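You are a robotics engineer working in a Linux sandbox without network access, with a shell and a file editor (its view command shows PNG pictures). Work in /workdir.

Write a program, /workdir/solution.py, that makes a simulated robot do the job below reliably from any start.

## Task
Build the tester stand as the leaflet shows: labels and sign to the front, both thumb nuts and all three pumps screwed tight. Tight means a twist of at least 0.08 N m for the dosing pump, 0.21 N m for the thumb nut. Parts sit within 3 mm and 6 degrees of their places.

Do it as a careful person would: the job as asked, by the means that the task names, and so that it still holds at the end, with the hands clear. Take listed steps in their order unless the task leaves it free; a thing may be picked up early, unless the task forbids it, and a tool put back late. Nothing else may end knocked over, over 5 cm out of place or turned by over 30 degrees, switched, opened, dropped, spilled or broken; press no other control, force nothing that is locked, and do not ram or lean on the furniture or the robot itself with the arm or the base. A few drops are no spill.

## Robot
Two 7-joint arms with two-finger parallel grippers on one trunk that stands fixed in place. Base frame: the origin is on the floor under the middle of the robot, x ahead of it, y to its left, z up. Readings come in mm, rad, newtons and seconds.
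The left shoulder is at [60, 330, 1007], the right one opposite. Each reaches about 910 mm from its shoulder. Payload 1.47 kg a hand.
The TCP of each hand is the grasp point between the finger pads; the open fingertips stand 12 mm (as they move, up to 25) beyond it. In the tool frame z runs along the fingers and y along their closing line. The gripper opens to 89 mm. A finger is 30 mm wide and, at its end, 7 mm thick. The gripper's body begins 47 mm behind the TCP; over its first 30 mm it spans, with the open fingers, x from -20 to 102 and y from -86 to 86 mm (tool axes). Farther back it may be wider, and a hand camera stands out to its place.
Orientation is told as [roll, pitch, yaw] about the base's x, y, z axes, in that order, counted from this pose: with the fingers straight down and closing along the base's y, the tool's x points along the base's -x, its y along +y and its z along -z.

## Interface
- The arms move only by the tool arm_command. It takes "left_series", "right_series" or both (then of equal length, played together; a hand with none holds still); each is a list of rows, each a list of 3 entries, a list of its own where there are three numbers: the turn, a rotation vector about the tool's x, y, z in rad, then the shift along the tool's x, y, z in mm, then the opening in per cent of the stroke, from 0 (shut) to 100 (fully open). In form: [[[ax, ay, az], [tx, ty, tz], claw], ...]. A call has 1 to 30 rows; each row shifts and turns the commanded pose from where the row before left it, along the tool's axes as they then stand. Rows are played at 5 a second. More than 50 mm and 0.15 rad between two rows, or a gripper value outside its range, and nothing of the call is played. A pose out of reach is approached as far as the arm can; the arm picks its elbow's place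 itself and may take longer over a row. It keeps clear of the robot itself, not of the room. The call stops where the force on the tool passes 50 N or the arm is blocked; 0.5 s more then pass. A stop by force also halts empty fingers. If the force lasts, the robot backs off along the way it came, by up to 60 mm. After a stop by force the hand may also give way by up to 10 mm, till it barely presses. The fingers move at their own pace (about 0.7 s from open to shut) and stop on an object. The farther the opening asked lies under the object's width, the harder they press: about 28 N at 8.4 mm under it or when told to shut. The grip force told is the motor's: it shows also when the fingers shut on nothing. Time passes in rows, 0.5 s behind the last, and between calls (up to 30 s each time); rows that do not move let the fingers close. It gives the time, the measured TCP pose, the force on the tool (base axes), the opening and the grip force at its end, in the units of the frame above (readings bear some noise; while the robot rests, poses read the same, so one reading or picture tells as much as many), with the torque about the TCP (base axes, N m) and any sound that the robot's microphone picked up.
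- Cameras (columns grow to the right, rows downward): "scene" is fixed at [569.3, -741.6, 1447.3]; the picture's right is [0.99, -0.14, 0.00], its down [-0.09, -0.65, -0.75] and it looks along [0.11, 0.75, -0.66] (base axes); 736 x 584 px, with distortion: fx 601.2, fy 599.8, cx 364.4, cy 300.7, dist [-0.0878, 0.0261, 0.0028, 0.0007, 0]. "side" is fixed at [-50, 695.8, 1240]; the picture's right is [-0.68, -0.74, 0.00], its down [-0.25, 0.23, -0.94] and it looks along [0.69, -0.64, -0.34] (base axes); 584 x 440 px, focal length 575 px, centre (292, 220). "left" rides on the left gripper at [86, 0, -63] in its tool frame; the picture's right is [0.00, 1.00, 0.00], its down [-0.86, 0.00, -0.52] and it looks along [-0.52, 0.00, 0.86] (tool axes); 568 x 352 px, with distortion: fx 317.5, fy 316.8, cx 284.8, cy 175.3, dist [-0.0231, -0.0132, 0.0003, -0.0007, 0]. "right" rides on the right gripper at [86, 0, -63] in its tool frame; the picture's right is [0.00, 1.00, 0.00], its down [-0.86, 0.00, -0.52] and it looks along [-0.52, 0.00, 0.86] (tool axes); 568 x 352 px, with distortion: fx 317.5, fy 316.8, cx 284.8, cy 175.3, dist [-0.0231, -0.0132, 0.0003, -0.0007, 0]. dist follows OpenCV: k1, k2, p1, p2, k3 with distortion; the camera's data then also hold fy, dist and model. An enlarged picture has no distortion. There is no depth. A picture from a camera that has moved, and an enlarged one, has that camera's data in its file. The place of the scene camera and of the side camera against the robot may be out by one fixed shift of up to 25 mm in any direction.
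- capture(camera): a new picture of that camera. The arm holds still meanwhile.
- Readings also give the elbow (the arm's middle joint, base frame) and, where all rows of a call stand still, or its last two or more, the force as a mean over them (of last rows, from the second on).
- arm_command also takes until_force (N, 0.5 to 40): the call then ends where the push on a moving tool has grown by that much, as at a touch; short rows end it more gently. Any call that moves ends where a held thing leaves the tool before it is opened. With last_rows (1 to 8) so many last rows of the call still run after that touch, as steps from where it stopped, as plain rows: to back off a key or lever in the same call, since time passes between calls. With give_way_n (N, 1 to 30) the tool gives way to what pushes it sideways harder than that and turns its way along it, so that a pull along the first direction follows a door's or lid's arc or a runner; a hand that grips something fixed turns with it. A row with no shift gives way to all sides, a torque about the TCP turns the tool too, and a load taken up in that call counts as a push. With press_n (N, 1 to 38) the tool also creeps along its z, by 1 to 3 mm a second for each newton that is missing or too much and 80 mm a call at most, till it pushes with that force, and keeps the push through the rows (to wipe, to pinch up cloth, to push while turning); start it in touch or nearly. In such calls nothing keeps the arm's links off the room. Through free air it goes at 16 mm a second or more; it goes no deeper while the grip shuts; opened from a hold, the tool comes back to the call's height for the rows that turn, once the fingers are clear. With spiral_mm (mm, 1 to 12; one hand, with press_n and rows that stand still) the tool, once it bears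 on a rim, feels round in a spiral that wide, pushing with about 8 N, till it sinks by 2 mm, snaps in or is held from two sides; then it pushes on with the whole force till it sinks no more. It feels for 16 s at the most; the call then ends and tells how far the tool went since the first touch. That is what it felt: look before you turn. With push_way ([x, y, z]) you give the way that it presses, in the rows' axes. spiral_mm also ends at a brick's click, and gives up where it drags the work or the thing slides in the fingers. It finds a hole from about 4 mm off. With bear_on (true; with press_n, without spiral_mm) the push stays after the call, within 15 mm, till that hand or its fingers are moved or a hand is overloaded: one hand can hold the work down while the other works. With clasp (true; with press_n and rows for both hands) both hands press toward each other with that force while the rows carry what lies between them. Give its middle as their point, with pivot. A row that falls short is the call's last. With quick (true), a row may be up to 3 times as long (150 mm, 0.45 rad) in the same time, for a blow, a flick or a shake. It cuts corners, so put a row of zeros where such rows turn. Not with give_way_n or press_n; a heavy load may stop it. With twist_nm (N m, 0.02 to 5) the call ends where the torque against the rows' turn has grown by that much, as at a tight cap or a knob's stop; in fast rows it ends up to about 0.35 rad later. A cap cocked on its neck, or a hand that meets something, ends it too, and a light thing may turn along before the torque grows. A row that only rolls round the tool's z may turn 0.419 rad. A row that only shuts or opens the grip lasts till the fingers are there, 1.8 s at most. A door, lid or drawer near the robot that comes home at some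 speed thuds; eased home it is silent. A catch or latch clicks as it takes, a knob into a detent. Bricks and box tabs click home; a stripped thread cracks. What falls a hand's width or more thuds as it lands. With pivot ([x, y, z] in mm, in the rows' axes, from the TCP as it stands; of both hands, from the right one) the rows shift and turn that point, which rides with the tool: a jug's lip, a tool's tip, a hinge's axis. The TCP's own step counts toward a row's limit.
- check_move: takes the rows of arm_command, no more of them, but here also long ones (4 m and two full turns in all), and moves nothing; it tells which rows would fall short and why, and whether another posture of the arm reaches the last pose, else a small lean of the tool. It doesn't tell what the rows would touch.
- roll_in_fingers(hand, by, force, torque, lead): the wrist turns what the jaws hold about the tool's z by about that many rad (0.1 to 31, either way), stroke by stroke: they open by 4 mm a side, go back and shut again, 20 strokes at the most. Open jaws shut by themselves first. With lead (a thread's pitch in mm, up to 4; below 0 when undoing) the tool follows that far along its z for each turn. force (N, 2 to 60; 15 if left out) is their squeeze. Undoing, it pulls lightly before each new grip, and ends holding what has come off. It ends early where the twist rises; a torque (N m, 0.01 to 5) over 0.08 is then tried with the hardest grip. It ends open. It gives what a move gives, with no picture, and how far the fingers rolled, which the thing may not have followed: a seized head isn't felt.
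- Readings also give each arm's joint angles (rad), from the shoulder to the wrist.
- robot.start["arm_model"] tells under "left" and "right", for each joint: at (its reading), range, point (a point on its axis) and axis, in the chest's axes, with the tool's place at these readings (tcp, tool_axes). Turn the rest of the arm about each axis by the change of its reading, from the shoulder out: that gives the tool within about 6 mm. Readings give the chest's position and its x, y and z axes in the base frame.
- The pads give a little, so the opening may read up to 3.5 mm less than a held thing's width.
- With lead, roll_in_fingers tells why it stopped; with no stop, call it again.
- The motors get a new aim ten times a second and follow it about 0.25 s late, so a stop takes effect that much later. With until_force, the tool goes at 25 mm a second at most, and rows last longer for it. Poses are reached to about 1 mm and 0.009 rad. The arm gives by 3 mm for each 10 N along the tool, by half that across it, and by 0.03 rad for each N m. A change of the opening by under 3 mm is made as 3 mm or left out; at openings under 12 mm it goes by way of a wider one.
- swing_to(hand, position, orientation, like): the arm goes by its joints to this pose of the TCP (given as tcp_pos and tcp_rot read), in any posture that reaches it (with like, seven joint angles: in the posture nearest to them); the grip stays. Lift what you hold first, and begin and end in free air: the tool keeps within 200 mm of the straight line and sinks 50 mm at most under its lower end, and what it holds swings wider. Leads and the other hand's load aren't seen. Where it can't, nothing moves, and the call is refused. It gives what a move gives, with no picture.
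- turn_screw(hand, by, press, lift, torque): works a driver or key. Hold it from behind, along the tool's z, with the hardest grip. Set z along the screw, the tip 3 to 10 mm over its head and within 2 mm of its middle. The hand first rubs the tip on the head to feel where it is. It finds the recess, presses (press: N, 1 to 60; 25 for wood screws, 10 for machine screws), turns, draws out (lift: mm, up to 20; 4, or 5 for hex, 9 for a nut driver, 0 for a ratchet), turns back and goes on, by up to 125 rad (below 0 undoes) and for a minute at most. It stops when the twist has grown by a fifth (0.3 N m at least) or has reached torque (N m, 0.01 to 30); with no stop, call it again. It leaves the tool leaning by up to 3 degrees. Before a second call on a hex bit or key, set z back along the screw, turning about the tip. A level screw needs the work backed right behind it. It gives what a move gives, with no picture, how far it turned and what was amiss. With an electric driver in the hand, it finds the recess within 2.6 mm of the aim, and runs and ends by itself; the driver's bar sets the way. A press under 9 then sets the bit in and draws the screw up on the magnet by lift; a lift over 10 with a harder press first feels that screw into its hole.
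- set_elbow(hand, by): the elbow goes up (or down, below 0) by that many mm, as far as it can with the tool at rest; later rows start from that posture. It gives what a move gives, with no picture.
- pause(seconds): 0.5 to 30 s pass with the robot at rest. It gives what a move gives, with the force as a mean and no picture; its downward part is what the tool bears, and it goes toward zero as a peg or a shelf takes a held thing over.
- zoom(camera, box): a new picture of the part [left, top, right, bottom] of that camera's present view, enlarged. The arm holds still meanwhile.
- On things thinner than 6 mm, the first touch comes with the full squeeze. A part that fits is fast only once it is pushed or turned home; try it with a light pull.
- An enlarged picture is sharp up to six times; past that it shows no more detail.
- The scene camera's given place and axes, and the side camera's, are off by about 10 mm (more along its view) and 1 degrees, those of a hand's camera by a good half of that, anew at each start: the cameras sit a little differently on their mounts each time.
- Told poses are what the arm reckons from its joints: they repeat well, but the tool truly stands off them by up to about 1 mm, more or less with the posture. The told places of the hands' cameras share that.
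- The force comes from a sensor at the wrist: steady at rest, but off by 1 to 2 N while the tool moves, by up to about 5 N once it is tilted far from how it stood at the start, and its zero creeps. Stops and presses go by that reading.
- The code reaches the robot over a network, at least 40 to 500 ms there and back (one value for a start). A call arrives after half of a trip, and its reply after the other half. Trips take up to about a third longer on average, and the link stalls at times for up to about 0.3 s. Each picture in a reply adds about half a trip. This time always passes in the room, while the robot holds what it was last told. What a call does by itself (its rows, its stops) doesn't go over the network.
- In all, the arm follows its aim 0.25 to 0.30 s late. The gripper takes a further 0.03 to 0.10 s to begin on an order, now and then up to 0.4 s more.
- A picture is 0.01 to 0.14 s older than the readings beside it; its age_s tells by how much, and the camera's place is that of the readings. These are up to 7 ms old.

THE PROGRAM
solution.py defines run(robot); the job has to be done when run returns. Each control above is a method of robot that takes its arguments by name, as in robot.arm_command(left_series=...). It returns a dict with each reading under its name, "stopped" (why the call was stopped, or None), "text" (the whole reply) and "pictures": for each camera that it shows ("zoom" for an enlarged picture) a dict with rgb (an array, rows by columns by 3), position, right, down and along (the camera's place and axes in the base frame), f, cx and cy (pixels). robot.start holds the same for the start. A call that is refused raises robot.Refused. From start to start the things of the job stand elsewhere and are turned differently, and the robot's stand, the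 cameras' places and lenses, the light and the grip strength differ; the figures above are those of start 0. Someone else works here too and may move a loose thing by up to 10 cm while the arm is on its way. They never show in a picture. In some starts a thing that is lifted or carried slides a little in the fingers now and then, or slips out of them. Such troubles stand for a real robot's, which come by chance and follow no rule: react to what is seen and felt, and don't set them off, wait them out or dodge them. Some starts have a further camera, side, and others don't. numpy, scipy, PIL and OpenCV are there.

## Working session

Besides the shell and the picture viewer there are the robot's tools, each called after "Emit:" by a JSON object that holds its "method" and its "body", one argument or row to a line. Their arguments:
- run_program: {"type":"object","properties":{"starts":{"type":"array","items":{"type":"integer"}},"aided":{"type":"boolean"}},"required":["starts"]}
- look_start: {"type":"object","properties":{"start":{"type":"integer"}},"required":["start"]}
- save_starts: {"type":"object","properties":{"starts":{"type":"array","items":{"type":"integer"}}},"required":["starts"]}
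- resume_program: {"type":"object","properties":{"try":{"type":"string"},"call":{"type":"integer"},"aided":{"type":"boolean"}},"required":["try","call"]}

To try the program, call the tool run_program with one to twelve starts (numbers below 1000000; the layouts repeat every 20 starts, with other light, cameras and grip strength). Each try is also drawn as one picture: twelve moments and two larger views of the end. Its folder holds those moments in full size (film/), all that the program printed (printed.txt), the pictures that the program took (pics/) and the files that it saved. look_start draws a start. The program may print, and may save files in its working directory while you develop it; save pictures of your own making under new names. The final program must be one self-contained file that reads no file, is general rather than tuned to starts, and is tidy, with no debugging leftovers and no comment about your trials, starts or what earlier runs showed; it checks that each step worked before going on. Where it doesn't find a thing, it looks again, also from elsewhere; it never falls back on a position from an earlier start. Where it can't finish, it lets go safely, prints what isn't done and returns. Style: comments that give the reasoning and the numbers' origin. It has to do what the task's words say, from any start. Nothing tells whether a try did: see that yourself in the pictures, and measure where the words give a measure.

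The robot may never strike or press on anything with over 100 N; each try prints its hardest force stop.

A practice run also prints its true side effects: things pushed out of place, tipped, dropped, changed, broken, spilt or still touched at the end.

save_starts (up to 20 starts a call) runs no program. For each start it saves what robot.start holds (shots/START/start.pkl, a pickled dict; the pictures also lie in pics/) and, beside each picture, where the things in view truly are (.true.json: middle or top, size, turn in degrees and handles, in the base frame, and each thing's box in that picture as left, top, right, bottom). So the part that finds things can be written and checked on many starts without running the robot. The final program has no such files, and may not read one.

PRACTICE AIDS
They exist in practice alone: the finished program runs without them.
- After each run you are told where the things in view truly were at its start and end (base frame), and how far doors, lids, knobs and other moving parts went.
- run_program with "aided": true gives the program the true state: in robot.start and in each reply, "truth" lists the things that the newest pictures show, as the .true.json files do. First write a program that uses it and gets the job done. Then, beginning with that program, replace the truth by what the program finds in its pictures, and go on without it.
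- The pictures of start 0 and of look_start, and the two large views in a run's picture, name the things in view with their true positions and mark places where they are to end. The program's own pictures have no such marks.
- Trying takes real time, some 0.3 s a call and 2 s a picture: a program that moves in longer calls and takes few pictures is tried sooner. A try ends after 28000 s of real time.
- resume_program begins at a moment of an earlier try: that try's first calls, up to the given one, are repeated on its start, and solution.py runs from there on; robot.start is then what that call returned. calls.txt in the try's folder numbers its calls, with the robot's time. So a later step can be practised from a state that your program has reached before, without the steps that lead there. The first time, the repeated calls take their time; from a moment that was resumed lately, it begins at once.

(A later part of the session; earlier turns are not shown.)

```bash
cd /workdir && cat src/e_find.py src/f_scene.py
```

```text
# --------------------------------------------------------------------------------------------
# Finding parts in pictures
# --------------------------------------------------------------------------------------------

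CELL = 3.0                                                  # mm to a cell of the top view
TOP_VIEW = np.stack(np.meshgrid(np.arange(497, 870, CELL), np.arange(-630, 631, CELL), indexing="ij"), -1)
SURE = 0.5              # share of a part's expected edges that must be found for it to count as seen


def at_height(xy, z):
    return np.concatenate([xy, np.full(xy.shape[:-1] + (1,), float(z))], -1)


def covered(shot, things):
    """Mask of the pixels that these things take up in a shot."""
    mask = np.zeros(shot.rgb.shape[:2], np.uint8)
    for thing in things:
        for solid in thing.solids:
            corners = (solid.lo + solid.hi) / 2 + (solid.hi - solid.lo + 2) / 2 * grid(*[(1, 1)] * 3)
            seen = shot.camera.inv(thing.place(shot)(corners))
            if seen[:, 2].min() > 5:
                cv2.fillConvexPoly(mask, cv2.convexHull(np.clip(shot.pixels(seen), -5e3, 5e3).astype(np.int32)), 1)
    return mask > 0


def above_bench(shot, part, bench):
    """For each pixel, how far it lies above the bench in the part's tone. Most of the bench in view is bare."""
    tone = part.tone(cv2.GaussianBlur(shot.rgb, (0, 0), 1.0)).astype(np.float32)
    uv = shot.project(at_height(TOP_VIEW[4::4, ::4], bench))
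    return tone - np.median(sample(tone, uv[shot.within(uv)]))


def likeness(shot, part, bench):
    """For each pixel, from 0 to 1, how much it has the part's colour."""
    above = above_bench(shot, part, bench)
    return np.clip(np.minimum(above - part.contrast[0], part.contrast[1] - above) / 0.15 + 0.5, 0, 1)


def slide(view, mask):
    return cv2.filter2D(view, -1, mask, borderType=cv2.BORDER_CONSTANT)


def candidates(shots, part, stances, others, bench):
    """Poses at which the part's colour fills its cross-sections and ends round them, the best first.

    A stance is a pose that gives the height and the axes. The pictures are laid out as top views at
    three heights within the part, and its cross-sections at these heights are slid over them.
    """
    layers = []
    for shot in shots:
        free = ~covered(shot, [fingers(shot)] + [o for o in others if o.tone is part.tone])
        layers.append(np.dstack([likeness(shot, part, bench) * free, free]).astype(np.float32))
    own = Thing(part.name, [s for s in part.solids if s.own])
    body, found = surface(own.solids, 6.0), []
    for stance in stances:
        radius = np.linalg.norm((body @ stance.R.T)[:, :2], axis=1).max()
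        heights = np.quantile((body @ stance.R.T)[:, 2], [0.2, 0.5, 0.8])
        views = np.zeros((3,) + TOP_VIEW.shape, np.float32)
        for view, height in zip(views, heights):
            for shot, layer in zip(shots, layers):
                uv = shot.project(at_height(TOP_VIEW, stance.p[2] + height))
                view += sample(layer, uv) * shot.within(uv)[..., None]
        cells = grid((radius + 10, CELL), (radius + 10, CELL))
        side = math.isqrt(len(cells))
        own.pose = Pose(R=stance.R)
        gaps = np.array([own.distance(at_height(cells, height)).reshape(side, side) for height in heights])
        masks = np.dstack(list(gaps < 1) + [np.abs(gaps.min(0) - 7) < 3]).astype(np.float32)
        best, best_yaw = np.zeros(TOP_VIEW.shape[:2]), np.zeros(TOP_VIEW.shape[:2])
        for yaw in yaws_to_try(part, stance)[0]:
            turned = cv2.warpAffine(masks, cv2.getRotationMatrix2D((side // 2, side // 2), yaw, 1), (side, side))
            *cores, halo = cv2.split(turned)
            inside = sum(slide(view, core) for view, core in zip(views, cores))
            around = slide(views.mean(0), halo)
            score = inside[..., 0] / np.maximum(inside[..., 1], 0.7 * np.sum(cores))
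            score -= 0.6 * around[..., 0] / np.maximum(around[..., 1], 0.3 * halo.sum())
            best_yaw[score > best], best = yaw, np.maximum(best, score)
        for _ in range(4):
            cell = np.unravel_index(best.argmax(), best.shape)
            if best[cell] > 0.2:
                found.append((best[cell], Pose(vec(*TOP_VIEW[cell], stance.p[2]), rz(best_yaw[cell]) @ stance.R)))
            best[np.linalg.norm(TOP_VIEW - TOP_VIEW[cell], axis=-1) < 25] = 0
    return sorted(found, key=lambda f: -f[0])


def yaws_to_try(part, stance):
    """Yaws for the search by colour, and further turns from the best of those for the search by edges."""
    period = part.period if stance.tilt < 45 else 360
    length = np.abs(stance.R @ (part.hi - part.lo))[:2].max()
    if length > 80:
        return np.arange(-period / 2, period / 2, 5.0), np.linspace(-5, 5, 7)
    return [0.0], np.arange(-period / 2, period / 2, period / 20) if period else [0.0]


def surface(solids, spacing):
    """Points all over the faces of solids, about `spacing` apart."""
    out = []
    for solid in solids:
        axes = [np.linspace(a, b, math.ceil((b - a) / spacing) + 1) for a, b in zip(solid.lo, solid.hi)]
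        points = np.stack(np.meshgrid(*axes), -1).reshape(-1, 3)
        points = points[Box(*zip(solid.lo, solid.hi)).distance(points) > -1e-6]
        if isinstance(solid, Rod):
            way = (points - solid.mid)[:, :2]
            points[:, :2] = solid.mid[:2] + unit(way) * np.abs(way).max(1, keepdims=True)
        out.append(points)
    return np.concatenate(out)


def refine(shots, part, others, spread=(3, 3, 0, 0, 0, 4), reaches=(3, 2, 2)):
    """Fit the part's pose to its edges, from where it is thought to be. Gives the share of edges found."""
    return agreement(fit([(s, part) for s in shots], [Free(part, "pose", spread)], others, reaches))


def home_in(shots, part, pose, turns, others, span=7.5):
    """Search the edges within `span` mm of a pose and at these turns from it, then fit."""
    poses = [Pose(pose.p, rz(yaw) @ pose.R) for yaw in turns]
    search(shots, part, poses, grid((span, 1.5), (span, 1.5), (0, 1)), others)
    return refine(shots, part, others)


def find(shots, part, stances, others, bench, askew=False):
    """The poses at which a part is seen on the bench, the likeliest first. `askew`, it may lean on something."""
    found, kept, body = [], part.pose, surface([s for s in part.solids if s.own], 6.0)
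    ranked = candidates(shots, part, stances, others, bench)[:3 + len(stances)]
    for fill, pose in ranked:
        if found and fill + 1 < max(merit for merit, _ in found):
            break
        share, pose = home_in(shots, part, pose, yaws_to_try(part, pose)[1], others), part.pose
        if askew:       # more freedom always fits a little better
            leaning = refine(shots, part, others, (5, 5, 8, 10, 10, 4), (8, 5, 3, 2, 2)) - 0.08
            share, pose = (leaning, part.pose) if leaning > share else (share, pose)
        note("cand", part.name, round(fill, 2), round(share, 2), pose, np.round(pose.R[:, 2], 1))
        taken = any((other.distance(pose(body)) < -3).mean() > 0.2 for other in others if isinstance(other, Part))
        if share > SURE and not taken:
            found.append((fill + share, pose))
    part.pose = kept
    return [pose for _, pose in sorted(found, key=lambda f: -f[0])]


def find_fingers(hand, shots):
    """Shift the camera's mount, which may be 15 mm off its told place, till the fingers fit the pictures."""
    seen = fingers(shots[0])
    search(shots, seen, [Pose()], grid((15, 1.5), (12, 1.5), (20, 2)), [])
    hand.mount = hand.mount.shifted(-seen.pose.p)
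    fit([(s, fingers(s)) for s in shots], [Free(hand, "mount", (9, 9, 9, 0, 0, 0))], [], (3, 2, 2))


def calibrate(hand, shots, base, others):
    """Fit the camera's mount and the base's pose to views of the base from several sides, and to the fingers."""
    rough, outlines = base.pose, []
    for shot in shots:
        # Each view is matched on its own first: a mount that is off by a degree moves the base by 5 mm,
        # which is more than the distance between its many parallel edges.
        home_in([shot], base, rough, np.linspace(-3, 3, 7), others, span=12)
        free = Free(base, "pose", (4, 4, 6, 1, 1, 2))
        views = fit([(shot, base), (shot, fingers(shot))], [free], others, (3, 2, 2))
        outlines += views if agreement(views) > SURE else []
    base.pose = rough
    frees = [Free(hand, "mount", (5, 5, 5, 1, 1, 1)), Free(base, "pose", (9, 9, 9, 0, 0, 3))]
    if outlines:
        solve(outlines, frees, (30, 15, 8, 4, 2))
    pairs = [(shot, thing) for shot in shots for thing in (base, fingers(shot))]
    frees += [Free(shot, "tool", (0.5, 0.5, 0.5, 0.1, 0.1, 0.1)) for shot in shots]     # the arm's error in each posture
    return agreement([o for o in fit(pairs, frees, others, (2, 1.5, 1.5)) if o.thing is base])


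def face_label(shots, bottle, others, bench):
    """Turn a bottle's model by quarter turns till its label is on the side that lacks the bottle's colour.

    In the bottle's tone a label lies below the bench and a bare side 0.3 or more above it, but both
    grow pale when seen at a slant. Gives False if the pictures show neither the label nor three bare sides.
    """
    mid, half = (bottle.label.lo + bottle.label.hi) / 2, (bottle.label.hi - bottle.label.lo) / 2
    patch, sides = mid + 0.7 * half * grid((0, 1), (1, 0.25), (1, 0.25)), [bottle.pose @ Pose(R=rz(90 * k)) for k in range(4)]
    tones, squarest = np.full(4, np.nan), np.full(4, 0.25)
    for shot in shots:
        above, around = above_bench(shot, bottle, bench), [o for o in others if o is not bottle] + [fingers(shot)]
        for k, side in enumerate(sides):
            facing, uv = unit(shot.camera.p - side(mid)) @ -side.R[:, 0], shot.project(side(patch))
            seen = shot.within(uv) & ~hidden(shot, side(patch), around)
            if facing > squarest[k] and seen.mean() > 0.4:
                tones[k], squarest[k] = np.median(sample(above, uv[seen])), facing
    choices = np.flatnonzero(tones < 0.05 if (tones < 0.05).any() else ~(tones > 0.25))
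    if len(choices) == 1:
        bottle.pose = sides[choices[0]]
    return len(choices) == 1


# --------------------------------------------------------------------------------------------
# The bench: what stands where, how the hands get about, and where they look
# --------------------------------------------------------------------------------------------

MARGIN = 15.0           # kept from everything on free paths; the arm strays by a few mm at speed
FRONT = 500.0           # the bench's front edge
BENCH = 740.0           # the bench's height as a first guess; the survey measures it under the base


def hand_solids(width):
    """The gripper with its camera and wrist, in the tool's frame, measured on pictures of it."""
    half, tip = width / 2, tip_reach(width)
    span = max(60, half + 42)
    solids = [Box((-20, 20), (-span, span), (-78, -40)), Box((20, 102), (-25, 25), (-100, -47)),
              Box((-53, 53), (-60, 60), (-150, -78)), Rod(0, 0, 55, (-250, -150))]
    for s in (1, -1):
        for low, high, thickness in ((0, 6, 9), (6, 40, 16), (40, 50, 27), (50, 64, 40)):
            solids.append(Box((-15, 15), (s * half, s * (half + thickness)), (tip - high, tip - low)))
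    return solids


@functools.lru_cache(maxsize=None)
def hand_points(width):
    """Points on the hand: close on the fingers' ends, which pass walls of 3.5 mm, wider apart elsewhere."""
    return np.concatenate([surface([s], 3.2 if s.hi[2] > 0 else 9.0) for s in hand_solids(width)])


class Scene:
    def __init__(self, robot):
        self.hands = [Hand(robot, "left"), Hand(robot, "right")]
        self.bench = BENCH
        self.base, self.tray, self.plate, self.sign = Base(), Tray(), Plate(), Sign()
        self.bottles = {"yellow": Bottle("yellow", yellow), "green": Bottle("green", green),
                        "orange": Bottle("orange", orange)}
        self.nuts = [Nut("thumb nut") for _ in STUDS]
        self.pumps = [Pump("dosing pump") for _ in POCKETS]
        # In the order in which they are looked for: a large part hides a small one of its colour.
        self.parts = [self.sign, *self.bottles.values(), self.plate, self.tray, *self.pumps, *self.nuts]
        self.fixtures, self.parked = [], set()

    def things(self):
        return [p for p in [self.base] + self.parts if p.pose is not None and not p.lost] + self.fixtures

    def stand(self):
        return [self.base] + [p for p in self.parts if p.holder is self.base and not p.lost]

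    def other(self, hand):
        return self.hands[hand is self.hands[0]]

    # Keeping clear

    def obstacles(self, hand, but=None):
        """What a hand may run into. The far end of the bench isn't surveyed, so it counts as taken."""
        room = [Box((FRONT - 20, 1500), (-1000, 1000), (self.bench - 40, self.bench)), Box((890, 1500), (-1000, 1000), (0, 1500))]
        things = [t for t in self.things() if t.holder is not hand and t is not but] + [Thing("room", room, pose=Pose())]
        other = self.other(hand)
        if other in self.parked or other.load not in (None, but):       # else it will go aside first
            forearm = other.pose(-WRIST * EZ) - other.elbow
            axes = turn(unit(np.cross(EZ, forearm)) * math.acos(unit(forearm)[2]))
            things += [Thing("other hand", hand_solids(other.width), pose=other.pose),
                       Thing("other arm", [Rod(0, 0, 75, (0, np.linalg.norm(forearm) + 50))], pose=Pose(other.elbow, axes))]
        return things

    def clearances(self, hand, poses, opening, but=None, loaded=True):
        """For each pose, the gap between the hand with its load and all else, up to a little over the margin."""
        cloud = hand_points(round(opening))
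        if hand.load and loaded:
            cloud = np.concatenate([cloud, hand.load.pose(surface(hand.load.solids, 6.0))])
        points = np.array([pose(cloud) for pose in poses])
        gaps = np.full(len(poses), MARGIN + 5)
        lows, highs = points.min(1), points.max(1)
        for thing in self.obstacles(hand, but):
            corners = thing.place()(thing.corners)
            low, high = corners.min(0) - MARGIN - 5, corners.max(0) + MARGIN + 5
            for i in np.flatnonzero(((highs > low) & (lows < high)).all(1)):
                near = points[i][((points[i] > low) & (points[i] < high)).all(1)]
                if len(near):
                    gaps[i] = min(gaps[i], thing.distance(near).min())
        return gaps

    def route(self, hand, goal):
        """Poses to go through to a goal: the shortest way that keeps the margin, over things or before them."""
        start, opening = hand.pose, hand.width if hand.load else max(hand.width, hand.opening)
        ways = [(goal,)]
        for rise in (0, 25, 55, 100, 160):
            for lane in (900, 650, 570, 480):
                top = max(start.p[2], goal.p[2]) + rise
                ways.append(tuple(Pose((min(p.p[0], lane), p.p[1], top), p.R) for p in (start, goal)) + (goal,))
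        ends = self.clearances(hand, [start, hand.eased(goal)], opening)
        best, best_way = -MARGIN / 2, None
        for way in sorted(ways, key=lambda w: sum(np.linalg.norm(b.p - a.p) for a, b in zip((start,) + w, w))):
            poses = [p for a, b in zip((start,) + way, way) for p in hand.line(a, b, 18.0, 9.0)]
            if not all(hand.reaches(p) for p in poses[1:]):
                continue
            # The ends may lie closer to things than the margin; it is asked for by degrees from there.
            needed = np.full(len(poses), MARGIN)
            for end, gap in zip((start, goal), ends):
                away = np.array([np.linalg.norm(p.p - end.p) + angle_between(p, end) for p in poses])
                needed = np.minimum(needed, gap - 1 + 0.2 * away)
            spare = (self.clearances(hand, poses, opening) - needed).min()
            if spare > best:
                best, best_way = spare, way
            if spare >= 0:
                break
        if best_way is None:
            raise Trouble("the %s hand has no clear way" % hand.name)
        return best_way

    def travel(self, hand, goal):
        """Bring a hand to a pose on a clear way. The other one, if it is empty, goes aside first."""
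        if not self.other(hand).load:
            self.park(self.other(hand))
        if not hand.load and max(abs(hand.joints[0]), abs(hand.joints[2])) > 1.9:
            self.park(hand)
        self.parked.discard(hand)
        hand.move(*self.route(hand, goal), step=30.0 if hand.load else 45.0)

    def park(self, hand):
        """To the hand's own side, before the bench and above the tallest part.

        The first and third joint wind up against each other when the upper arm passes the vertical,
        till one is at its end. Here there is room to unwind them.
        """
        if hand not in self.parked:
            rest = Pose(hand.shoulder + vec(420, 70 * hand.side, 15), hand_axes(180))
            hand.move(*self.route(hand, rest), step=45.0)
            if abs(hand.joints[2]) > 1.0:
                hand.swing(rest)
            self.parked.add(hand)

    # Looking

    def view(self, target, yaw, slope, distance):
        """A list of one shot of a point from about this direction; empty if no free hand gets there."""
        hands = sorted((h for h in self.hands if not h.load), key=lambda h: np.linalg.norm(h.shoulder - target) + 150 * (h in self.parked))
        for off in (0, 15, -15, 30, -30):
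            for hand in hands:
                pose = hand.viewpoint(target, yaw + off, slope, distance)
                if hand.manages(pose, 0.0, EZ) and self.clearances(hand, [pose], STROKE)[0] > MARGIN:
                    hand.opening = STROKE
                    try:
                        self.travel(hand, pose)
                    except Trouble:
                        continue
                    return [hand.look()]
        return []

    def survey(self):
        """Find the base, calibrate both hand cameras on it, and find the parts.

        Nothing is known yet, so these views are all from above the height of the tallest part.
        """
        shots = []
        for hand in self.hands:
            pose = hand.viewpoint(vec(630, 290 * hand.side, BENCH + 50), 12 * hand.side, 44, 380)
            hand.swing(pose)
            hand.move(pose)
            shots.append(hand.look())
        for hand in self.hands:
            side = hand.side
            hand.move(hand.viewpoint(vec(690, 0, BENCH + 30), 0, 33, 300))
            views = [hand.look()]
            find_fingers(hand, [s for s in shots + views if s.hand is hand])
            if self.base.pose is None:
                found = candidates(views, self.base, [Pose((0, 0, BENCH))], [], BENCH)
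                if not found:
                    raise Trouble("the base is not in the middle of the bench")
                self.base.pose = found[0][1]
            for point, yaw, slope in (((-15, 0, 30), 150, 14), ((-10, 20 * side, 30), -100, 33)):
                hand.move(hand.viewpoint(self.base.pose(point), yaw * side, slope, 260))
                views.append(hand.look())
            first = self.base.pose
            if calibrate(hand, views, self.base, []) < SURE:
                raise Trouble("the base does not look as it should")
            if hand is self.hands[1]:
                # The arms may differ by 4 mm on where the base is. All places are kept as the first one has them.
                hand.rebase(first.p - self.base.pose.p, shots + views)
                self.base.pose = first
            hand.move(hand.pose.shifted(vec(-60, 0, 60)), hand.viewpoint(vec(640, 290 * side, BENCH + 50), 100 * side, 25, 330))
            shots += [views[1], hand.look()]
            self.park(hand)
        self.bench = self.base.pose.p[2]
        for part in self.parts:
            found = find(shots, part, [Pose((0, 0, self.bench + part.fixture))], self.things(), self.bench)
            part.pose, part.lost = (found[0], False) if found else (None, True)
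        for part in self.parts:
            if part.lost:
                self.locate(part)
        self.set_fixtures()
        for bottle in self.bottles.values():
            self.read_label(bottle, shots)

    def set_fixtures(self):
        """The plate's rest, the sign's holder and the pumps' rack lie under the parts that come in them."""
        for part in self.parts:
            part.home = part.pose
        row = sorted((pump.pose.p for pump in self.pumps), key=lambda p: p[1])
        along = row[-1] - row[0]
        rack = Pose(np.mean(row, 0), rz(math.degrees(math.atan2(-along[0], along[1]))))
        self.fixtures = [
            Thing("rest", [Box((-27, 27), (-122, 122), (-16, -12)), Box((-24, 24), (100, 108), (-12, 0)),
                           Box((-24, 24), (-108, -100), (-12, 0))], pose=self.plate.pose),
            Thing("holder", [Box((-12, 12), (-90, 90), (-6, 22)), Box((-12, 12), (-100, 100), (-6, 0))], pose=self.sign.pose),
            Thing("rack", [Box((-20, 20), (-100, 100), (-92, 0)), Box((-20, 20), (-116, 116), (-92, -86))], pose=rack)]

    def locate(self, part):
        """Find a part anew, however it lies: round the place where it was last, then along the whole bench."""
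        spots = [vec(640, y, self.bench) for y in (-400, -200, 0, 200, 400)]
        if part.pose is not None:
            last = vec(*part.place()(part.middle)[:2], self.bench)
            spots = [last] + sorted(spots, key=lambda p: np.linalg.norm(p - last))
        part.holder, part.pose, part.lost = None, None, True
        # On the bench, on the base or another low thing, on top of the stand, or in its fixture.
        stances = [stance.up(self.bench + height) for height in (0, FLOOR, SHOULDER + 5) for stance in part.stances]
        stances += [Pose((0, 0, self.bench + part.fixture))] * (part.fixture > 0)
        for spot in spots:
            side, others = 1 if spot[1] > 0 else -1, self.things()
            shots = self.view(spot, 0, 35, 380) + self.view(spot, 100 * side, 25, 350)
            for rough in find(shots, part, stances, others, self.bench, askew=True)[:1] if shots else []:
                # From afar, neither its height nor which way up it lies is sure.
                part.pose, part.lost = rough, False
                distance = 170 + 0.4 * np.linalg.norm(part.hi - part.lo)
                closer = [shot for yaw in (60, -60, 170) for shot in self.view(rough(part.middle), yaw, 35, distance)]
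                part.pose, part.lost = None, True
                for pose in find(closer, part, stances, others, self.bench, askew=True)[:1] if closer else []:
                    part.pose, part.lost = pose, False
                    if isinstance(part, Bottle):
                        self.read_label(part, closer)
                    return
        raise Trouble("the %s is nowhere to be seen" % part.name)

    def read_label(self, bottle, shots):
        """Turn a bottle's model to its label, looking at one side after another till that is seen."""
        bottle.label.drawn = False
        sides = [bottle.pose.R @ rz(90 * k) @ EX for k in range(4)]
        for yaw in sorted((math.degrees(math.atan2(y, x)) for x, y, _ in sides), key=abs) + [None]:
            if face_label(shots, bottle, self.things(), self.bench):
                bottle.label.drawn = True
                return
            if yaw is not None:
                closer = self.view(bottle.pose((0, 0, 50)), yaw, 45, 240)
                if closer:
                    home_in(closer, bottle, bottle.pose, np.linspace(-12, 12, 7), self.things())
                shots = shots + closer
        raise Trouble("the label of the %s can't be seen" % bottle.name)
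```

```bash
cd /workdir && cat src/g_job.py
```

```text
# --------------------------------------------------------------------------------------------
# The job
# --------------------------------------------------------------------------------------------

TRIES = 10
# After a miss the part is measured more closely. If that misses too, the aim is varied by the cameras' error.
AIMS = ((0, 0), (0, 0), (1.2, 0), (-1.2, 0), (0, 1.2), (0, -1.2))
FIT = 2.2               # mm by which the opening may miss a held part's width; a nut's corners make 1.6
SHORT = 3.0             # mm by which a part may miss its seat: the task's limit
APPROACH = 70.0         # height above a grip at which the tips clear the part and the camera has it in the middle


class Job(Scene):

    # Choosing hand and grip

    def room(self, part, hand, grip, place):
        """The gap (mm) that a hand has when it comes down to this grip with the part at `place`.

        It is 0 if the arm can't get there or can't lift the part out of its seat.
        """
        tool, foot = place @ grip, grip.inv(part.foot)
        if tool.R[2, 2] > -0.4 or abs(tool.R[2, 1]) > 0.6:      # not from above, or one finger under the other
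            return 0.0
        if not (hand.manages(tool, part.play, foot) and hand.manages(tool.up(part.depth + 5), 3.5, foot)):
            return 0.0
        return self.clearances(hand, [tool, tool.up(25), tool.up(50)], part.opening, part, loaded=False).min()

    def spots(self, part):
        """Poses in which a part can be put aside: on its fixture, or where the bench's front has most room."""
        others, body = [t for t in self.things() if t is not part], surface(part.solids, 8.0)
        points = at_height(grid((20, 20), (460, 20)) + vec(FRONT + 70, 0), self.bench)
        merits = np.min([t.distance(points + 10 * EZ) for t in others], 0).clip(0, 100)
        merits -= 0.05 * np.linalg.norm(points - part.place().p, axis=1)
        spots = [part.home @ Pose(R=rz(yaw)) for yaw in (0, 180)] if part is self.plate else []
        for _ in range(4):
            point = points[merits.argmax()]
            merits[np.linalg.norm(points - point, axis=1) < 110] = -np.inf
            for rest in part.rests:
                for yaw in range(0, 360, 45):
                    spot = Pose(point, rz(yaw)) @ rest.shifted(-rest(part.middle) * vec(1, 1, 0))
                    if spot(body)[:, 0].min() > FRONT + 15 and min(t.distance(spot(body)).min() for t in others) > 15:
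                        spots.append(spot)
        return spots

    def plan(self, part, goals):
        """The next move on the shortest way to one of the goals: a hand, a grip, and the goal or a spot on the way."""
        start = part.place()
        hands = sorted(self.hands, key=lambda h: np.linalg.norm(h.shoulder - start.p))
        usual, odd = ([(hand, grip) for grip in grips for hand in hands] for grips in (part.grips(), part.odd_grips()))
        room = functools.lru_cache(maxsize=None)(lambda hold, place: self.room(part, *hold, place))

        def choices():
            """The ways to hold it where it is, in groups from the best to the worst."""
            if part.holder in self.hands:
                yield [(part.holder, part.pose.inv)]
                return
            for holds in (usual, odd):
                for gap in (5.0, 1.5, 0.8):
                    yield [hold for hold in holds if room(hold, start) > gap]

        places, spots = goals, None
        while places:
            for holds in choices():
                for place in places:
                    for hold in holds:
                        if room(hold, place) > 0.8:
                            return *hold, place
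            onward = [hold for hold in usual + odd if any(room(hold, place) > 0.8 for place in places)]
            spots = self.spots(part) if spots is None else [spot for spot in spots if spot not in places]
            places = [spot for spot in spots if any(room(hold, spot) > 1.5 for hold in onward)]
        part.lost = part.holder not in self.hands
        raise Trouble("no hand can bring the %s from where it is to its place" % part.name)

    def fetch(self, part, seats, above=0.0):
        """Get the part into a hand that can take it to a seat, setting it down on the way if need be. Gives that seat."""
        goals = [self.base.pose @ seat.up(above) for seat in seats]
        for _ in range(5):
            if part.lost:
                self.locate(part)
            hand, grip, place = self.plan(part, goals)
            note("plan", part.name, hand.name, "grip", grip, "tool", part.place() @ grip, "to", place, place @ grip)
            if part.holder is not hand:
                self.pick(part, hand, grip)
            if place in goals:
                return seats[goals.index(place)]
            self.set_down(part, place)
        raise Trouble("the %s does not get any nearer to its place" % part.name)

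    # Taking up and setting down

    def pick(self, part, hand, grip):
        part.holder, part.pose = None, part.place()
        hand.opening = STROKE       # out of the camera's way
        self.travel(hand, (part.pose @ grip).up(APPROACH))
        # It may have been moved since it was last seen.
        turns = np.linspace(-18, 18, 13) if part.period or part.pose.tilt > 45 else (0,)
        if home_in([hand.look()], part, part.pose, turns, self.things(), span=4.5) < SURE:
            part.lost = True
            raise Trouble("the %s is not where it was" % part.name)
        tool = part.pose @ grip
        hand.set_opening(part.opening)
        hand.move(tool.up(APPROACH - 15))
        if hand.feel(tool):
            part.lost = True
            raise Trouble("the fingers met something above the %s" % part.name)
        self.take_hold(hand, part, grip)
        if hand.feel(tool.up(part.depth + 8), 12.0):        # the stand would move at 15 N
            self.let_go(part, None, part.place())
            raise Trouble("the %s does not come free" % part.name)

    def take_hold(self, hand, part, grip):
        hand.idle = hand.moment[2]
        hand.set_opening(part.width - 12)       # 8.4 mm under the width gives the full squeeze
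        if abs(hand.width - part.width) > FIT:
            part.lost = True
            raise Trouble("the fingers shut to %.1f mm on the %s" % (hand.width, part.name))
        hand.load, part.holder, part.pose = part, hand, grip.inv

    def align(self, shots):
        """Fit the stand to the first shot and the others to the stand: each arm errs by up to 1 mm with its posture."""
        def fitted():
            frees = [Free(self.base, "pose", (1.5, 1.5, 0.5, 0, 0, 0.4))]
            frees += [Free(shot, "tool", (1.5, 1.5, 1.5, 0.2, 0.2, 0.2)) for shot in shots[1:]]
            return agreement(fit([(shot, thing) for shot in shots for thing in self.stand()], frees, self.things(), (4, 2, 2)))

        if not shots:
            raise Trouble("no hand gets to where it sees the stand")
        if fitted() > SURE:
            return
        # It is loose on the bench and may have been pushed, by up to 10 cm.
        near, kept = fitted(), self.base.pose
        turned = [Pose(kept.p, rz(yaw) @ kept.R) for yaw in np.linspace(-30, 30, 21)]
        search(shots, self.base, turned, grid((105, 3), (105, 3), (0, 1)), self.things(), blur=2.5)
        home_in(shots, self.base, self.base.pose, np.linspace(-2, 2, 5), self.things(), span=4.5)
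        if fitted() < max(near + 0.1, SURE):
            self.base.pose = kept
            if near < 0.8 * SURE:
                raise Trouble("the stand can't be made out")

    def sight(self, part, closely):
        """Measure how a held part sits in the fingers, against the stand.

        The pads fix all but its slide and its turn between them. Its own hand's picture tells little of
        depth, so in doubt the other hand looks too, and the part is searched for in case it has slid far.
        """
        hand, held, others = part.holder, part.pose, self.things()
        shots, spread = [hand.look()], (2, 0.2, 1.5, 0, part.sway, 0)
        self.align(shots)
        if not closely and refine(shots, part, others, spread, (8, 4, 2, 2)) > 0.75:
            return
        part.pose = held
        shots += self.view(part.place()(part.middle) - EZ * part.depth / 2, 20 * hand.side, 60, 290)
        self.park(self.other(hand))
        self.align(shots)
        spread = (2, 0.3, 2, 0.2, max(part.sway, 1.0), 0.2)
        near, kept = refine(shots, part, others, spread, (5, 3, 2, 2)), part.pose
        leans = [Pose(R=ry(lean)) @ held for lean in np.linspace(-14, 14, 15)]
        search(shots, part, leans, grid((12, 1.5), (0, 1), (12, 1.5)), others)
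        far = refine(shots, part, others, spread)
        if far < near + 0.08:
            part.pose = kept
        if max(near, far) < SURE:
            raise Trouble("the %s does not look as it should in the fingers" % part.name)

    def let_go(self, part, holder, pose, rise=APPROACH):
        hand = part.holder
        hand.set_opening(part.opening)
        hand.load, part.holder, part.pose = None, holder, pose
        if rise:
            hand.move(hand.pose.up(rise), step=20.0)

    def set_down(self, part, spot):
        """Put a held part aside. It may tip or roll when it is let go, so it has to be looked for afterwards."""
        tool = spot @ part.pose.inv
        self.travel(part.holder, tool.up(25))
        part.holder.feel(tool.up(-5))
        self.let_go(part, None, spot)
        part.lost = True

    def height(self, part, seat):
        """How far a held part's foot is above where it is when the part sits in a seat."""
        return (part.place()(part.foot) - (self.base.pose @ seat)(part.foot))[2]

    def insert(self, part, seats, above=0.0):
        """Fetch a part and lower it into one of the seats, or onto a thread that takes `above` it. Gives the seat."""
        seat = self.fetch(part, seats, above)
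        hand = part.holder

        def tool(height):
            return (self.base.pose @ seat @ part.pose.inv).shifted(vec(*AIMS[part.misses % len(AIMS)], above + height))

        self.travel(hand, tool(part.depth + 20))
        self.sight(part, closely=part.misses > 0)
        hand.settle(tool(part.depth + 3))
        hand.feel(tool(-3))
        if self.height(part, seat) - above > part.rim / 2:      # it bears on a rim: the seats have 1 mm of play at most
            note("spiral", part.name, round(self.height(part, seat) - above, 1))
            hand.press(6.0, spiral_mm=3.0)
        short = self.height(part, seat) - above
        note("short", part.name, round(short, 1))
        if short > part.rim / 2:
            part.misses += 1
            raise Trouble("the %s stopped %.1f mm above its seat" % (part.name, short))
        return seat

    def recover(self, part):
        """After trouble: bring the hands up into free air, and note whether the part is still held."""
        for hand in self.hands:
            if hand.load and abs(hand.width - hand.load.width) > FIT:
                hand.load.pose, hand.load.holder, hand.load.lost, hand.load = hand.load.place(), None, True, None
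            if hand not in self.parked:
                if not hand.load and hand.opening < part.opening:
                    hand.set_opening(part.opening)
                if hand.pose(hand.foot())[2] < self.bench + 170:
                    hand.go(hand.pose.up(part.depth + 10 if hand.load else APPROACH), step=15.0)

    def persist(self, part, step, *arguments):
        """Do a step of the leaflet, looking afresh and trying again when something goes wrong."""
        for _ in range(TRIES):
            try:
                return step(part, *arguments)
            except Trouble as trouble:
                print("trouble:", trouble)
                self.recover(part)
        raise Trouble("the %s could not be fitted" % part.name)

    def put_in(self, part, seats):
        seat = self.insert(part, seats)
        self.let_go(part, self.base, seat)
        self.check(part)

    def check(self, part):
        """Look at a part that has been let go, in doubt from more sides. It has to be where it was put."""
        seat, shots = part.pose, []
        for yaw in (0, 40, -40):
            shots += self.view(part.place()(part.middle), yaw, 55, 260)
            self.align(shots)
            part.lost = refine(shots, part, self.things(), (1.5, 1.5, 3, 2, part.play, 4 * (part.period > 0)), (5, 3, 2)) < SURE
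            seen, part.pose = part.place(), seat
            off = np.linalg.norm((seen(part.middle) - part.place()(part.middle))[:2])
            rise = (seen(part.corners) - part.place()(part.corners))[:, 2].max()
            note("check", part.name, part.lost, round(off, 1), round(rise, 1), part.place().inv @ seen)
            if not part.lost and max(off, rise) < SHORT:
                break
        else:
            part.holder, part.pose = None, seen
            raise Trouble("the %s is not in its seat" % part.name)
        if isinstance(part, Bottle):
            part.holder, part.pose = None, part.place()
            self.read_label(part, shots)
            if abs(wrap(part.pose.yaw - self.base.pose.yaw)) > 45:
                raise Trouble("the label of the %s is not to the front" % part.name)
            part.holder, part.pose = self.base, seat

    # Screwing

    def arc(self, hand, part, tool):
        """The widest span of the last joint (from, to) over which the open hand can turn round a part."""
        rolls = np.linspace(-ROLL_LIMIT + 3, ROLL_LIMIT - 3, 34)
        poses = [hand.eased(Pose(tool.p, rz(roll - hand.roll(tool)) @ tool.R)) for roll in rolls]
        free = np.r_[False, self.clearances(hand, poses, part.opening, part, loaded=False) > 1.0, False]
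        changes = np.flatnonzero(np.diff(free)).reshape(-1, 2)
        if not len(changes):
            raise Trouble("there is no room to turn the %s" % part.name)
        first, end = max(changes, key=lambda c: c[1] - c[0])
        return rolls[first + (first > 0)], rolls[end - 1 - (end < len(rolls))]

    def take_straight(self, hand, part, seat, roll):
        """Take a part that sits on its thread along its axis, the last joint as near under `roll` as the part allows."""
        thread = part.thread

        def tool():
            any_way = Pose((self.base.pose @ seat).p) @ part.grip((0, 0, thread.tips), part.place().yaw + thread.facet)
            back = thread.symmetry * math.floor((roll - hand.roll(any_way)) / thread.symmetry)
            return Pose(any_way.p, rz(back) @ any_way.R)

        hand.opening = part.opening
        if np.linalg.norm((hand.pose(hand.foot()) - tool().p)[:2]) < 5 and hand.pose.tilt < 5:
            hand.twist(hand.roll(hand.pose) - hand.roll(tool()), 23.0)
        else:
            self.travel(hand, tool().up(APPROACH))
            self.align([hand.look()])
        if thread.lift:
            hand.move(tool().up(thread.lift - 5))
            if hand.feel(tool()):
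                raise Trouble("the fingers met something above the %s" % part.name)
        else:
            hand.move(tool())
        self.take_hold(hand, part, part.place().inv @ hand.pose)

    def screwing_hand(self, part, seat):
        tool = Pose((self.base.pose @ seat).p) @ part.grip((0, 0, part.thread.tips), 180)
        hand = min(self.hands, key=lambda h: (h.load is not part, h.stretch(tool) + 3 * (h in self.parked)))
        return hand, *self.arc(hand, part, tool)

    def face_front(self, pump, seat):
        """Turn a pump on its neck till the nozzle points to the front: it comes tight after two full turns."""
        hand, low, high = self.screwing_hand(pump, seat)
        for _ in range(4):
            shots, put = self.view(pump.place()((0, 0, 34)), 180, 12, 190), pump.pose      # the nozzle stands out from here
            self.align(shots)
            share = home_in(shots, pump, put, np.linspace(-24, 24, 17), self.things(), span=1.5)
            yaw = pump.pose.yaw if share > SURE else put.yaw
            note("nozzle", round(yaw, 1), round(share, 2))
            pump.pose = Pose(put.p, rz(yaw))
            if abs(yaw) < 3:
                return
            self.take_straight(hand, pump, seat, min((yaw + pump.thread.symmetry) / 2, high))
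            down, roll = hand.pose, hand.roll(hand.pose)
            fast = hand.feel(down.up(4), 6.0)       # or its thread would take while it is turned
            if not fast:
                hand.twist(np.clip(yaw, roll - high, roll - low), pump.thread.pace)
            hand.feel(Pose(down.p, hand.pose.R))
            self.let_go(pump, self.base, Pose(put.p, rz(pump.place().yaw - self.base.pose.yaw)))
            if fast:
                return

    def stroke(self, hand, thread, end, first):
        """Turn a held part till the last joint is at `end`, pressing lightly. True once it is tight."""
        # The thread takes only under a push, so the first stroke lets that build up and then starts slowly.
        lead = (0, 0, 0, 0, 1, 2, 4, 6, 9, 13, 19) if first else ()
        while hand.roll(hand.pose) > end + 5:
            stopped = hand.twist(hand.roll(hand.pose) - end, thread.pace, lead, press_n=4.0, twist_nm=thread.snug)
            lead = ()
            if stopped and "torque grew" not in stopped:
                raise Trouble("the %s hand stopped: %s" % (hand.name, stopped))
            if stopped:
                # The stop may be a jolt. A tight thread keeps up its torque through further small steps.
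                torques = [0.0, 0.0]
                while len(torques) < 10 and torques[-2] < thread.tight and hand.roll(hand.pose) > end - 3:
                    hand.twist(2.3, 2.3)
                    torques = sorted(torques + [hand.moment[2] - hand.idle])
                if torques[-2] > thread.enough:
                    return True
        return False

    def screw(self, part, seat):
        """Screw a part tight that sits on its thread, held or not, and let go of it."""
        thread, (hand, low, high) = part.thread, self.screwing_hand(part, seat)
        needed, turned = 360 * thread.start / thread.pitch, 0.0
        while turned < 1.6 * needed:
            if not hand.load:
                self.take_straight(hand, part, seat, high + 2)
            before, tight = hand.roll(hand.pose), False
            try:
                if not turned:
                    hand.press(4.0)
                tight = self.stroke(hand, thread, low, first=not turned)
            finally:        # whatever happens, the hand must not rise with it: it would lift the stand
                turned += before - hand.roll(hand.pose)
                rest = 0.0 if tight else thread.start * max(1 - turned / needed, 0)
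                pose = Pose(seat.up(rest).p, rz(part.place().yaw - self.base.pose.yaw))
                note("stroke", part.name, self.base.pose.inv @ part.place(), round(turned), tight)
                self.let_go(part, self.base, pose, APPROACH if tight else thread.lift)
            if tight:
                note("TIGHT", part.name, "turned", round(turned), "yaw", round(pose.yaw))
                return self.check(part)
        part.holder, part.pose, part.lost = None, part.place(), True        # it can't be on its thread: look how it lies
        raise Trouble("the %s does not come tight" % part.name)

    def screw_on(self, part, seats):
        start = part.thread.start
        if part.holder is self.base:        # an earlier try got it onto its thread
            self.check(part)
        else:
            seat = self.insert(part, seats, start)
            if part.pose.tilt > 1.5 or part in self.pumps:      # it has to be taken straight to be turned
                self.let_go(part, self.base, seat.up(start))
                self.check(part)
            if part in self.pumps:
                self.face_front(part, seat)
        self.screw(part, seats[0])

    # The sign

    def slot_in(self, sign, seat):
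        """The slot is only 0.6 mm wider and longer than the sign, so a corner goes in first and finds the end."""
        self.fetch(sign, [seat])
        hand = sign.holder

        def tool(x, y, height, lean):
            """With the corner this far from its place, and the bottom edge rising from it by `lean` degrees."""
            corner = Pose(sign.foot)
            return self.base.pose @ seat @ corner @ Pose((x, y, height), rx(lean)) @ corner.inv @ sign.pose.inv

        self.travel(hand, tool(0, 4, 32, 3))
        self.sight(sign, closely=True)
        for x in (0, 1.5, -1.5, 3, -3):
            hand.move(tool(x, 4, 20, 3), step=10.0)
            if not hand.feel(tool(x, 4, 11, 3), 3.0):
                break
        else:
            raise Trouble("the corner of the sign does not find the slot")
        hand.move(tool(x, -1, 11, 3), step=2.0)
        hand.feel(tool(0, -1, -3, 1), 3.0)
        short = self.height(sign, seat)
        note("short", sign.name, x, round(short, 1))
        if short > SHORT:
            raise Trouble("the sign stopped %.1f mm above its seat" % short)
        self.let_go(sign, self.base, seat)

    def set_upright(self, sign, seat):
        """Nudge the sign upright, where it stands on its own edge. Leaning in the slot's play, its middle is 5 mm off.

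        It tips over from 1.2 degrees on, so a finger brings it to just short of upright and lets it settle.
        """
        sign.holder, sign.pose, gap = self.base, seat, 14.0      # leaning, its top is 10 mm off
        astride = self.base.pose @ seat @ sign.grip((0, 37, 171), 90, -50)
        hand = min(self.hands, key=lambda h: h.stretch(astride))
        hand.opening = 2 * gap + sign.width
        self.travel(hand, astride.up(40))
        hand.move(astride, step=10.0)
        for _ in range(TRIES):
            hand.play([hand.pose] * 10)
            leans = [seat @ Pose(R=ry(lean)) for lean in np.linspace(-3.5, 3.5, 15)]
            share = search([hand.look()], sign, leans, grid((0, 1), (1.5, 1.5), (1.5, 1.5)), self.things())
            off, sign.pose = sign.pose(sign.middle)[0] - seat.p[0], seat
            note("lean", round(off, 1), round(share, 2))
            if abs(off) < 1.2:      # the measure is good to about a millimetre
                break
            way = self.base.pose.R[:, 0] * -np.sign(off)
            hand.move(astride.shifted(way * (gap - 1)), step=1.0)
            hand.move(astride, step=3.0)
        hand.move(astride.up(APPROACH), step=20.0)

    def fit_sign(self, sign, seat):
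        if sign.lost or np.linalg.norm(sign.place().p - (self.base.pose @ seat).p) > 2 * SHORT or sign.holder in self.hands:
            self.slot_in(sign, seat)
        self.set_upright(sign, seat)
        self.check(sign)

    def steps(self):
        """The leaflet's steps in their order: the part, what is done with it, and where."""
        yield self.tray, self.put_in, [Pose((RECESS, 0, FLOOR), rz(yaw)) for yaw in (0, 180)]
        for colour, y in sorted(POCKETS.items(), key=lambda item: item[1]):
            yield self.bottles[colour], self.put_in, [Pose((ROW, y, FLOOR))]
        yield self.plate, self.put_in, [Pose((ROW, 0, SHOULDER), rz(yaw)) for yaw in (0, 180)]
        yaws = sorted(range(-180, 180, 30), key=abs)
        for nut, y in zip(sorted(self.nuts, key=lambda n: n.place().p[1]), STUDS):
            yield nut, self.screw_on, [Pose((ROW, y, SHOULDER + 5), rz(yaw)) for yaw in yaws]
        for pump, y in zip(sorted(self.pumps, key=lambda p: p.place().p[1]), sorted(POCKETS.values())):
            yield pump, self.screw_on, [Pose((ROW, y, FLOOR + NECK_TOP - 11), rz(yaw)) for yaw in yaws]
        yield self.sign, self.fit_sign, Pose((SLOT, 0, FLOOR))


    def withdraw(self):
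        """Set down what the hands still hold, and take them out of the way."""
        for hand in self.hands:
            try:
                if hand.load:
                    self.set_down(hand.load, None)
                self.park(hand)
            except Trouble as trouble:
                print("trouble:", trouble)


def run(robot):
    job = Job(robot)
    job.survey()
    for part, step, where in list(job.steps()):
        job.persist(part, step, where)
    for hand in job.hands:
        if not hand.load:
            job.park(hand)
```

```bash
cd /workdir && cat dev/b.sh dev/wrap.py dev/T dev/ed.py dev/com3.py dev/res.py dev/x5.py; ls dev runs | head -150; nproc
```

```text
#!/bin/bash
cd /workdir; cat src/*.py dev/wrap.py "$@" > solution.py; python3 -c "import solution" && wc -l solution.py


# ---- dev wrapper ----
import pickle, time, traceback, os
np.set_printoptions(precision=2, suppress=True, linewidth=220)
_LOG, _TR, _JOB, _N = [], [], [], [0]
def note(*a):
    _TR.append('   # ' + ' '.join(str(x) for x in a))
def _state(job):
    who = lambda h: None if h is None else h.name
    return dict(parts=[(None if p.pose is None else (p.pose.p, p.pose.R), who(p.holder), p.lost, getattr(getattr(p, 'label', None), 'drawn', None)) for p in [job.base] + job.parts],
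                fix=[(f.pose.p, f.pose.R) for f in job.fixtures], bench=job.bench,
                hands=[(h.pose.p, h.pose.R, h.width, h.opening, h.mount.p, h.mount.R, h in job.parked) for h in job.hands], offs=[h.offset for h in job.hands])
class _Spy:
    def __init__(s, r): s._r = r; s.start = r.start
    def __getattr__(s, name):
        f = getattr(s._r, name)
        if name == 'Refused': return f
        def call(**k):
            r = f(**k); _N[0] += 1
            hn = k.get('hand') or k.get('camera') or ('left' if 'left_series' in k else 'right')
            if hn not in ('left', 'right'): hn = 'left'
            rows = k.get(hn + '_series')
            line = '%d t=%.1f %s %s' % (_N[0], r.get('clock', 0), name[:4], hn[0])
            if name == 'capture':
                line += ' shot %d' % len(_LOG)
                _LOG.append((_N[0], hn, _state(_JOB[0]), r["pictures"].get(hn), r.get("truth")))
            elif hn + '_tcp_pos' in r:
                P = Pose(r[hn + '_tcp_pos'], Rotation.from_euler('xyz', r[hn + '_tcp_rot']).as_matrix() @ DOWN)
                line += ' n=%d %s %s F%s M%s w=%.1f' % (len(rows or []), {a: b for a, b in k.items() if a in ('until_force', 'press_n', 'twist_nm', 'spiral_mm')} or '', P,
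                    np.array(r[hn + '_wrist_force']), np.array(r[hn + '_moment']), r[hn + '_width'])
                line += ' q[%s]' % ' '.join('%.1f' % q for q in r[hn + '_joint angles'])
                if r['stopped']: line += ' STOP ' + r['stopped'][:110]
                line += ''.join(' | ' + l[:160] for l in r['text'].split('\n') if any(w in l for w in ('sound', 'out of reach', 'spiral', 'heard')))
            _TR.append(line)
            return r
        return call
def _traced(owner, name):
    f = owner[name] if isinstance(owner, dict) else getattr(owner, name)
    def g(*a, **k):
        t = time.process_time(); r = f(*a, **k)
        p = [x for x in a if isinstance(x, Part)]
        note(name, *[(x.name, x.pose) for x in p], r if not isinstance(r, float) else round(r, 2), 'cpu %.1f' % (time.process_time() - t), a[0].base.pose if name == 'align' else '')
        return r
    owner.__setitem__(name, g) if isinstance(owner, dict) else setattr(owner, name, g)
for _n in ('refine', 'calibrate', 'face_label'): _traced(globals(), _n)
for _n in ('sight', 'align', 'arc'): _traced(Job, _n)
_init = Job.__init__
def _init2(self, robot):
    _init(self, robot); _JOB.append(self)
Job.__init__ = _init2
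_persist = Job.persist
def _persist2(self, part, *a):
    note('==== STEP', part.name, 'call', _N[0]); _CK.append((_N[0], _state(self))); return _persist(self, part, *a)
Job.persist = _persist2
_CK = []
_print = print
def print(*a):
    note('PRINT', *a); _print('[%d]' % _N[0], ' '.join(map(str, a))[:110])
_run = run
def run(robot):
    t = time.time()
    try:
        _run(_Spy(robot))
    except Trouble as tr:
        note(traceback.format_exc()); _print("GAVE UP", tr)
    except Exception:
        note(traceback.format_exc()); _print(traceback.format_exc()[-500:])
    finally:
        _CK.append((_N[0], _state(_JOB[0])))
        _print('calls', _N[0], 'shots', len(_LOG), 'wall %.0f' % (time.time() - t))
        open('trace.txt', 'w').write('\n'.join(_TR)); pickle.dump((_LOG, _CK), open('log.pkl', 'wb'))
#!/bin/bash
# T RUN FROM TO : compact trace between calls
awk -v a=$2 -v b=$3 '/^[0-9]+ /{n=$1} n>=a && n<=b' /workdir/runs/$1/trace.txt | grep -v "# arc\|# align None" | sed 's/ q\[[^]]*\]//; s/ t=[0-9.]*//; s/arm_ //; s/ cpu [0-9.]*//; s/stopped in row/row/; s/the force on the tool changed by as much as was asked.*/touch/' | { [ -n "$4" ] && cat || sed 's/ M\[[^]]*\]//'; } | cut -c1-190
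def sub(p,*pairs):
    p='/workdir/'+p; s=open(p).read()
    for a,b in zip(pairs[::2],pairs[1::2]):
        assert s.count(a)==1,(p,a,s.count(a)); s=s.replace(a,b)
    open(p,'w').write(s)
def cut(p,a,b,new):
    p='/workdir/'+p; s=open(p).read(); assert s.count(a)==1,(a,s.count(a)); i=s.index(a); j=s.index(b,i+1) if b else len(s)
    open(p,'w').write(s[:i]+new+s[j:])
exec(open('/workdir/dev/com2.py').read())
def note(*a): print(*a)
class FakeRobot:
    start=pickle.load(open('/workdir/shots/0/start.pkl','rb'))
def setstate(job,st):
    H={h.name:h for h in job.hands}; H['base']=job.base; H[None]=None
    for h,(p,R,w,o,mp,mR,pk) in zip(job.hands,st['hands']):
        h.pose=Pose(p,R); h.width=w; h.opening=o; h.mount=Pose(mp,mR); h.load=None
    for q,(pose,who,lost,lab) in zip([job.base]+job.parts,st['parts']):
        q.pose=None if pose is None else Pose(*pose); q.holder=H[who]; q.lost=lost
        if lab is not None: q.label.drawn=lab
        if who in('left','right'): H[who].load=q
    job.bench=st['bench']
    for h,o in zip(job.hands,st.get('offs',[np.zeros(3)]*2)): h.shoulder=h.shoulder+o-h.offset; h.offset=o
    job.parked={h for h,x in zip(job.hands,st['hands']) if x[6]}
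    if st['fix']:
        keep=[(q,q.pose) for q in job.parts]
        for q in job.parts: q.pose=Pose(np.random.rand(3))
        job.set_fixtures()
        for q,p in keep: q.pose=p
        for f,p in zip(job.fixtures,st['fix']): f.pose=Pose(*p)
        job.plate.home=job.fixtures[0].pose; job.sign.home=job.fixtures[1].pose
_C={}
def logof(run):
    if run not in _C: _C[run]=pickle.load(open(f'/workdir/runs/{run}/log.pkl','rb'))
    return _C[run]
def at(run,i):
    """job and shot at shot i"""
    L,CK=logof(run); n,hn,st,pic,tr=L[i]; job=Job(FakeRobot); setstate(job,st)
    return job,Shot(pic,job.hands[hn=='right'])
def show(run,ids,out='pics/m.png',cols=2,wires=True,size=(852,528)):
    ims=[]
    for i in ids:
        j,s=at(run,i); ims.append(wire(s,[t for t in j.things() if t.tone is not None] if wires else [],sc=2))
    mont(ims,out,cols=cols,labels=list(ids),flip=False,size=size)
# usage: res.py RUN CHECKPOINT experiment.py   -> builds solution.py for resume_program, prints the call number
import sys,pickle,base64,subprocess,re
run,ck,exp=sys.argv[1],int(sys.argv[2]),sys.argv[3]
L,CK=pickle.load(open(f'/workdir/runs/{run}/log.pkl','rb'))
n,st=CK[ck]
s0=pickle.load(open('/workdir/shots/0/start.pkl','rb'))
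start={k:v for k,v in s0.items() if k.endswith(('tcp_pos','tcp_rot','wrist_force','moment','width','elbow','angles')) or k=='chest position'}
start['pictures']={h:{k:[float(x) for x in s0['pictures'][h][k]] for k in('position','right','down','along')} for h in('left','right')}
src=open('/workdir/dev/com3.py').read(); ss=src[src.index('def setstate'):src.index('_C={}')]
import numpy as np
def plain(x):
    if isinstance(x,np.ndarray): return x.tolist()
    if isinstance(x,dict): return {k:plain(v) for k,v in x.items()}
    if isinstance(x,(list,tuple)): return [plain(v) for v in x]
    if isinstance(x,np.generic): return x.item()
    return x
open('/tmp/res_extra.py','w').write(f'''
_ST={plain(st)!r}
_ST['offs']=[np.array(o) for o in _ST.get('offs',[[0.,0,0]]*2)]
_START={plain(start)!r}
{ss}
def _run(spy):
    spy.start=_START
    job=Job(spy); setstate(job,_ST)
    r=spy.pause(seconds=0.5)
    for h in job.hands: h.read(r)
    experiment(job)
'''+open(exp).read())
subprocess.run(['/workdir/dev/b.sh','/tmp/res_extra.py']); print('resume',run,'call',n, [c[0] for c in CK])
def experiment(job):
    h=job.hands[0]; R=h.robot
    def tr():
        r=R._r.capture(camera='scene')['truth']
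        r=r['things'] if isinstance(r,dict) else r
        return [t for t in r if 'sign' in t['name']][0]['centre'][0]
    h.load=None; h.set_opening(32)
    up=job.base.pose@Pose((SLOT,0,FLOOR))@job.sign.grip((0,37,171),90,-50); X=lambda d:up.shifted(EX*d)
    for w,slow in ((7,0),(9,0),(11,0),(9,1)):
        out=[]
        for s,dx in ((1,0),(-1,0),(1,1),(-1,1),(1,-1),(-1,-1),(1,0),(-1,0)):
            h.move(X(-s*19),step=3.0); h.move(X(dx),step=5.0); b=round(tr()-757)
            if slow:
                for o in (26,22,18,15,12): h.set_opening(o)
            h.set_opening(w); h.play([h.pose]*12); ww=h.width; m=round(tr()-757)
            h.set_opening(32); R.pause(seconds=2); out.append('%d>%d>%d'%(b,m,round(tr()-757)))
        _print(w,slow,ww,*out)
dev:
T
a1.py
b.sh
c1.py
cal.py
com2.py
com3.py
common.py
e1.py
e10.py
e11.py
e12.py
e13.py
e14.py
e15.py
e16.py
e17.py
e18.py
e2.py
e3.py
e4.py
e5.py
e6.py
e7.py
e8.py
e9.py
ed.py
g1.py
g10.py
g2.py
g3.py
g4.py
g5.py
g6.py
g7.py
g8.py
g9.py
kin.py
l1.py
l2.py
lib0.py
lib1.py
mk.sh
models0.py
mont.py
mounts0.pkl
mounts1.pkl
mounts2.pkl
old
res.py
s1.py
s2.py
s3.py
s4.py
showlog.py
t1.py
util.py
v0.py
v1.py
v2.py
wrap.py
x1.py
x2.py
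x3.py
x4.py
x5.py

runs:
002_start1
003_start1
004_start1
005_start1
007_start0
008_start0
009_start1
009_start2
009_start3
009_start4
010_start0
011_start0
012_start0
013_start0
014_start0
015_start0
016_start0
017_start0
018_start0
019_start0
022_start21
022_start26
022_start30
022_start31
022_start32
022_start33
022_start34
022_start35
022_start36
022_start37
022_start38
022_start39
023_start0
024_start0
025_start0
026_start0
026_start41
026_start42
026_start44
027_start44
028_start44
029_start41
029_start44
030_start44
031_start44
032_start42
032_start44
032_start45
032_start46
033_start47
033_start48
033_start49
033_start50
033_start51
033_start52
033_start53
033_start54
033_start55
033_start56
033_start57
033_start58
034_start49
035_start49
036_start49
037_start49
038_start49
039_start49
040_start56
041_start54
042_start54
043_start60
043_start61
043_start62
043_start63
043_start64
043_start65
043_start66
043_start67
043_start68
043_start69
043_start70
2
```

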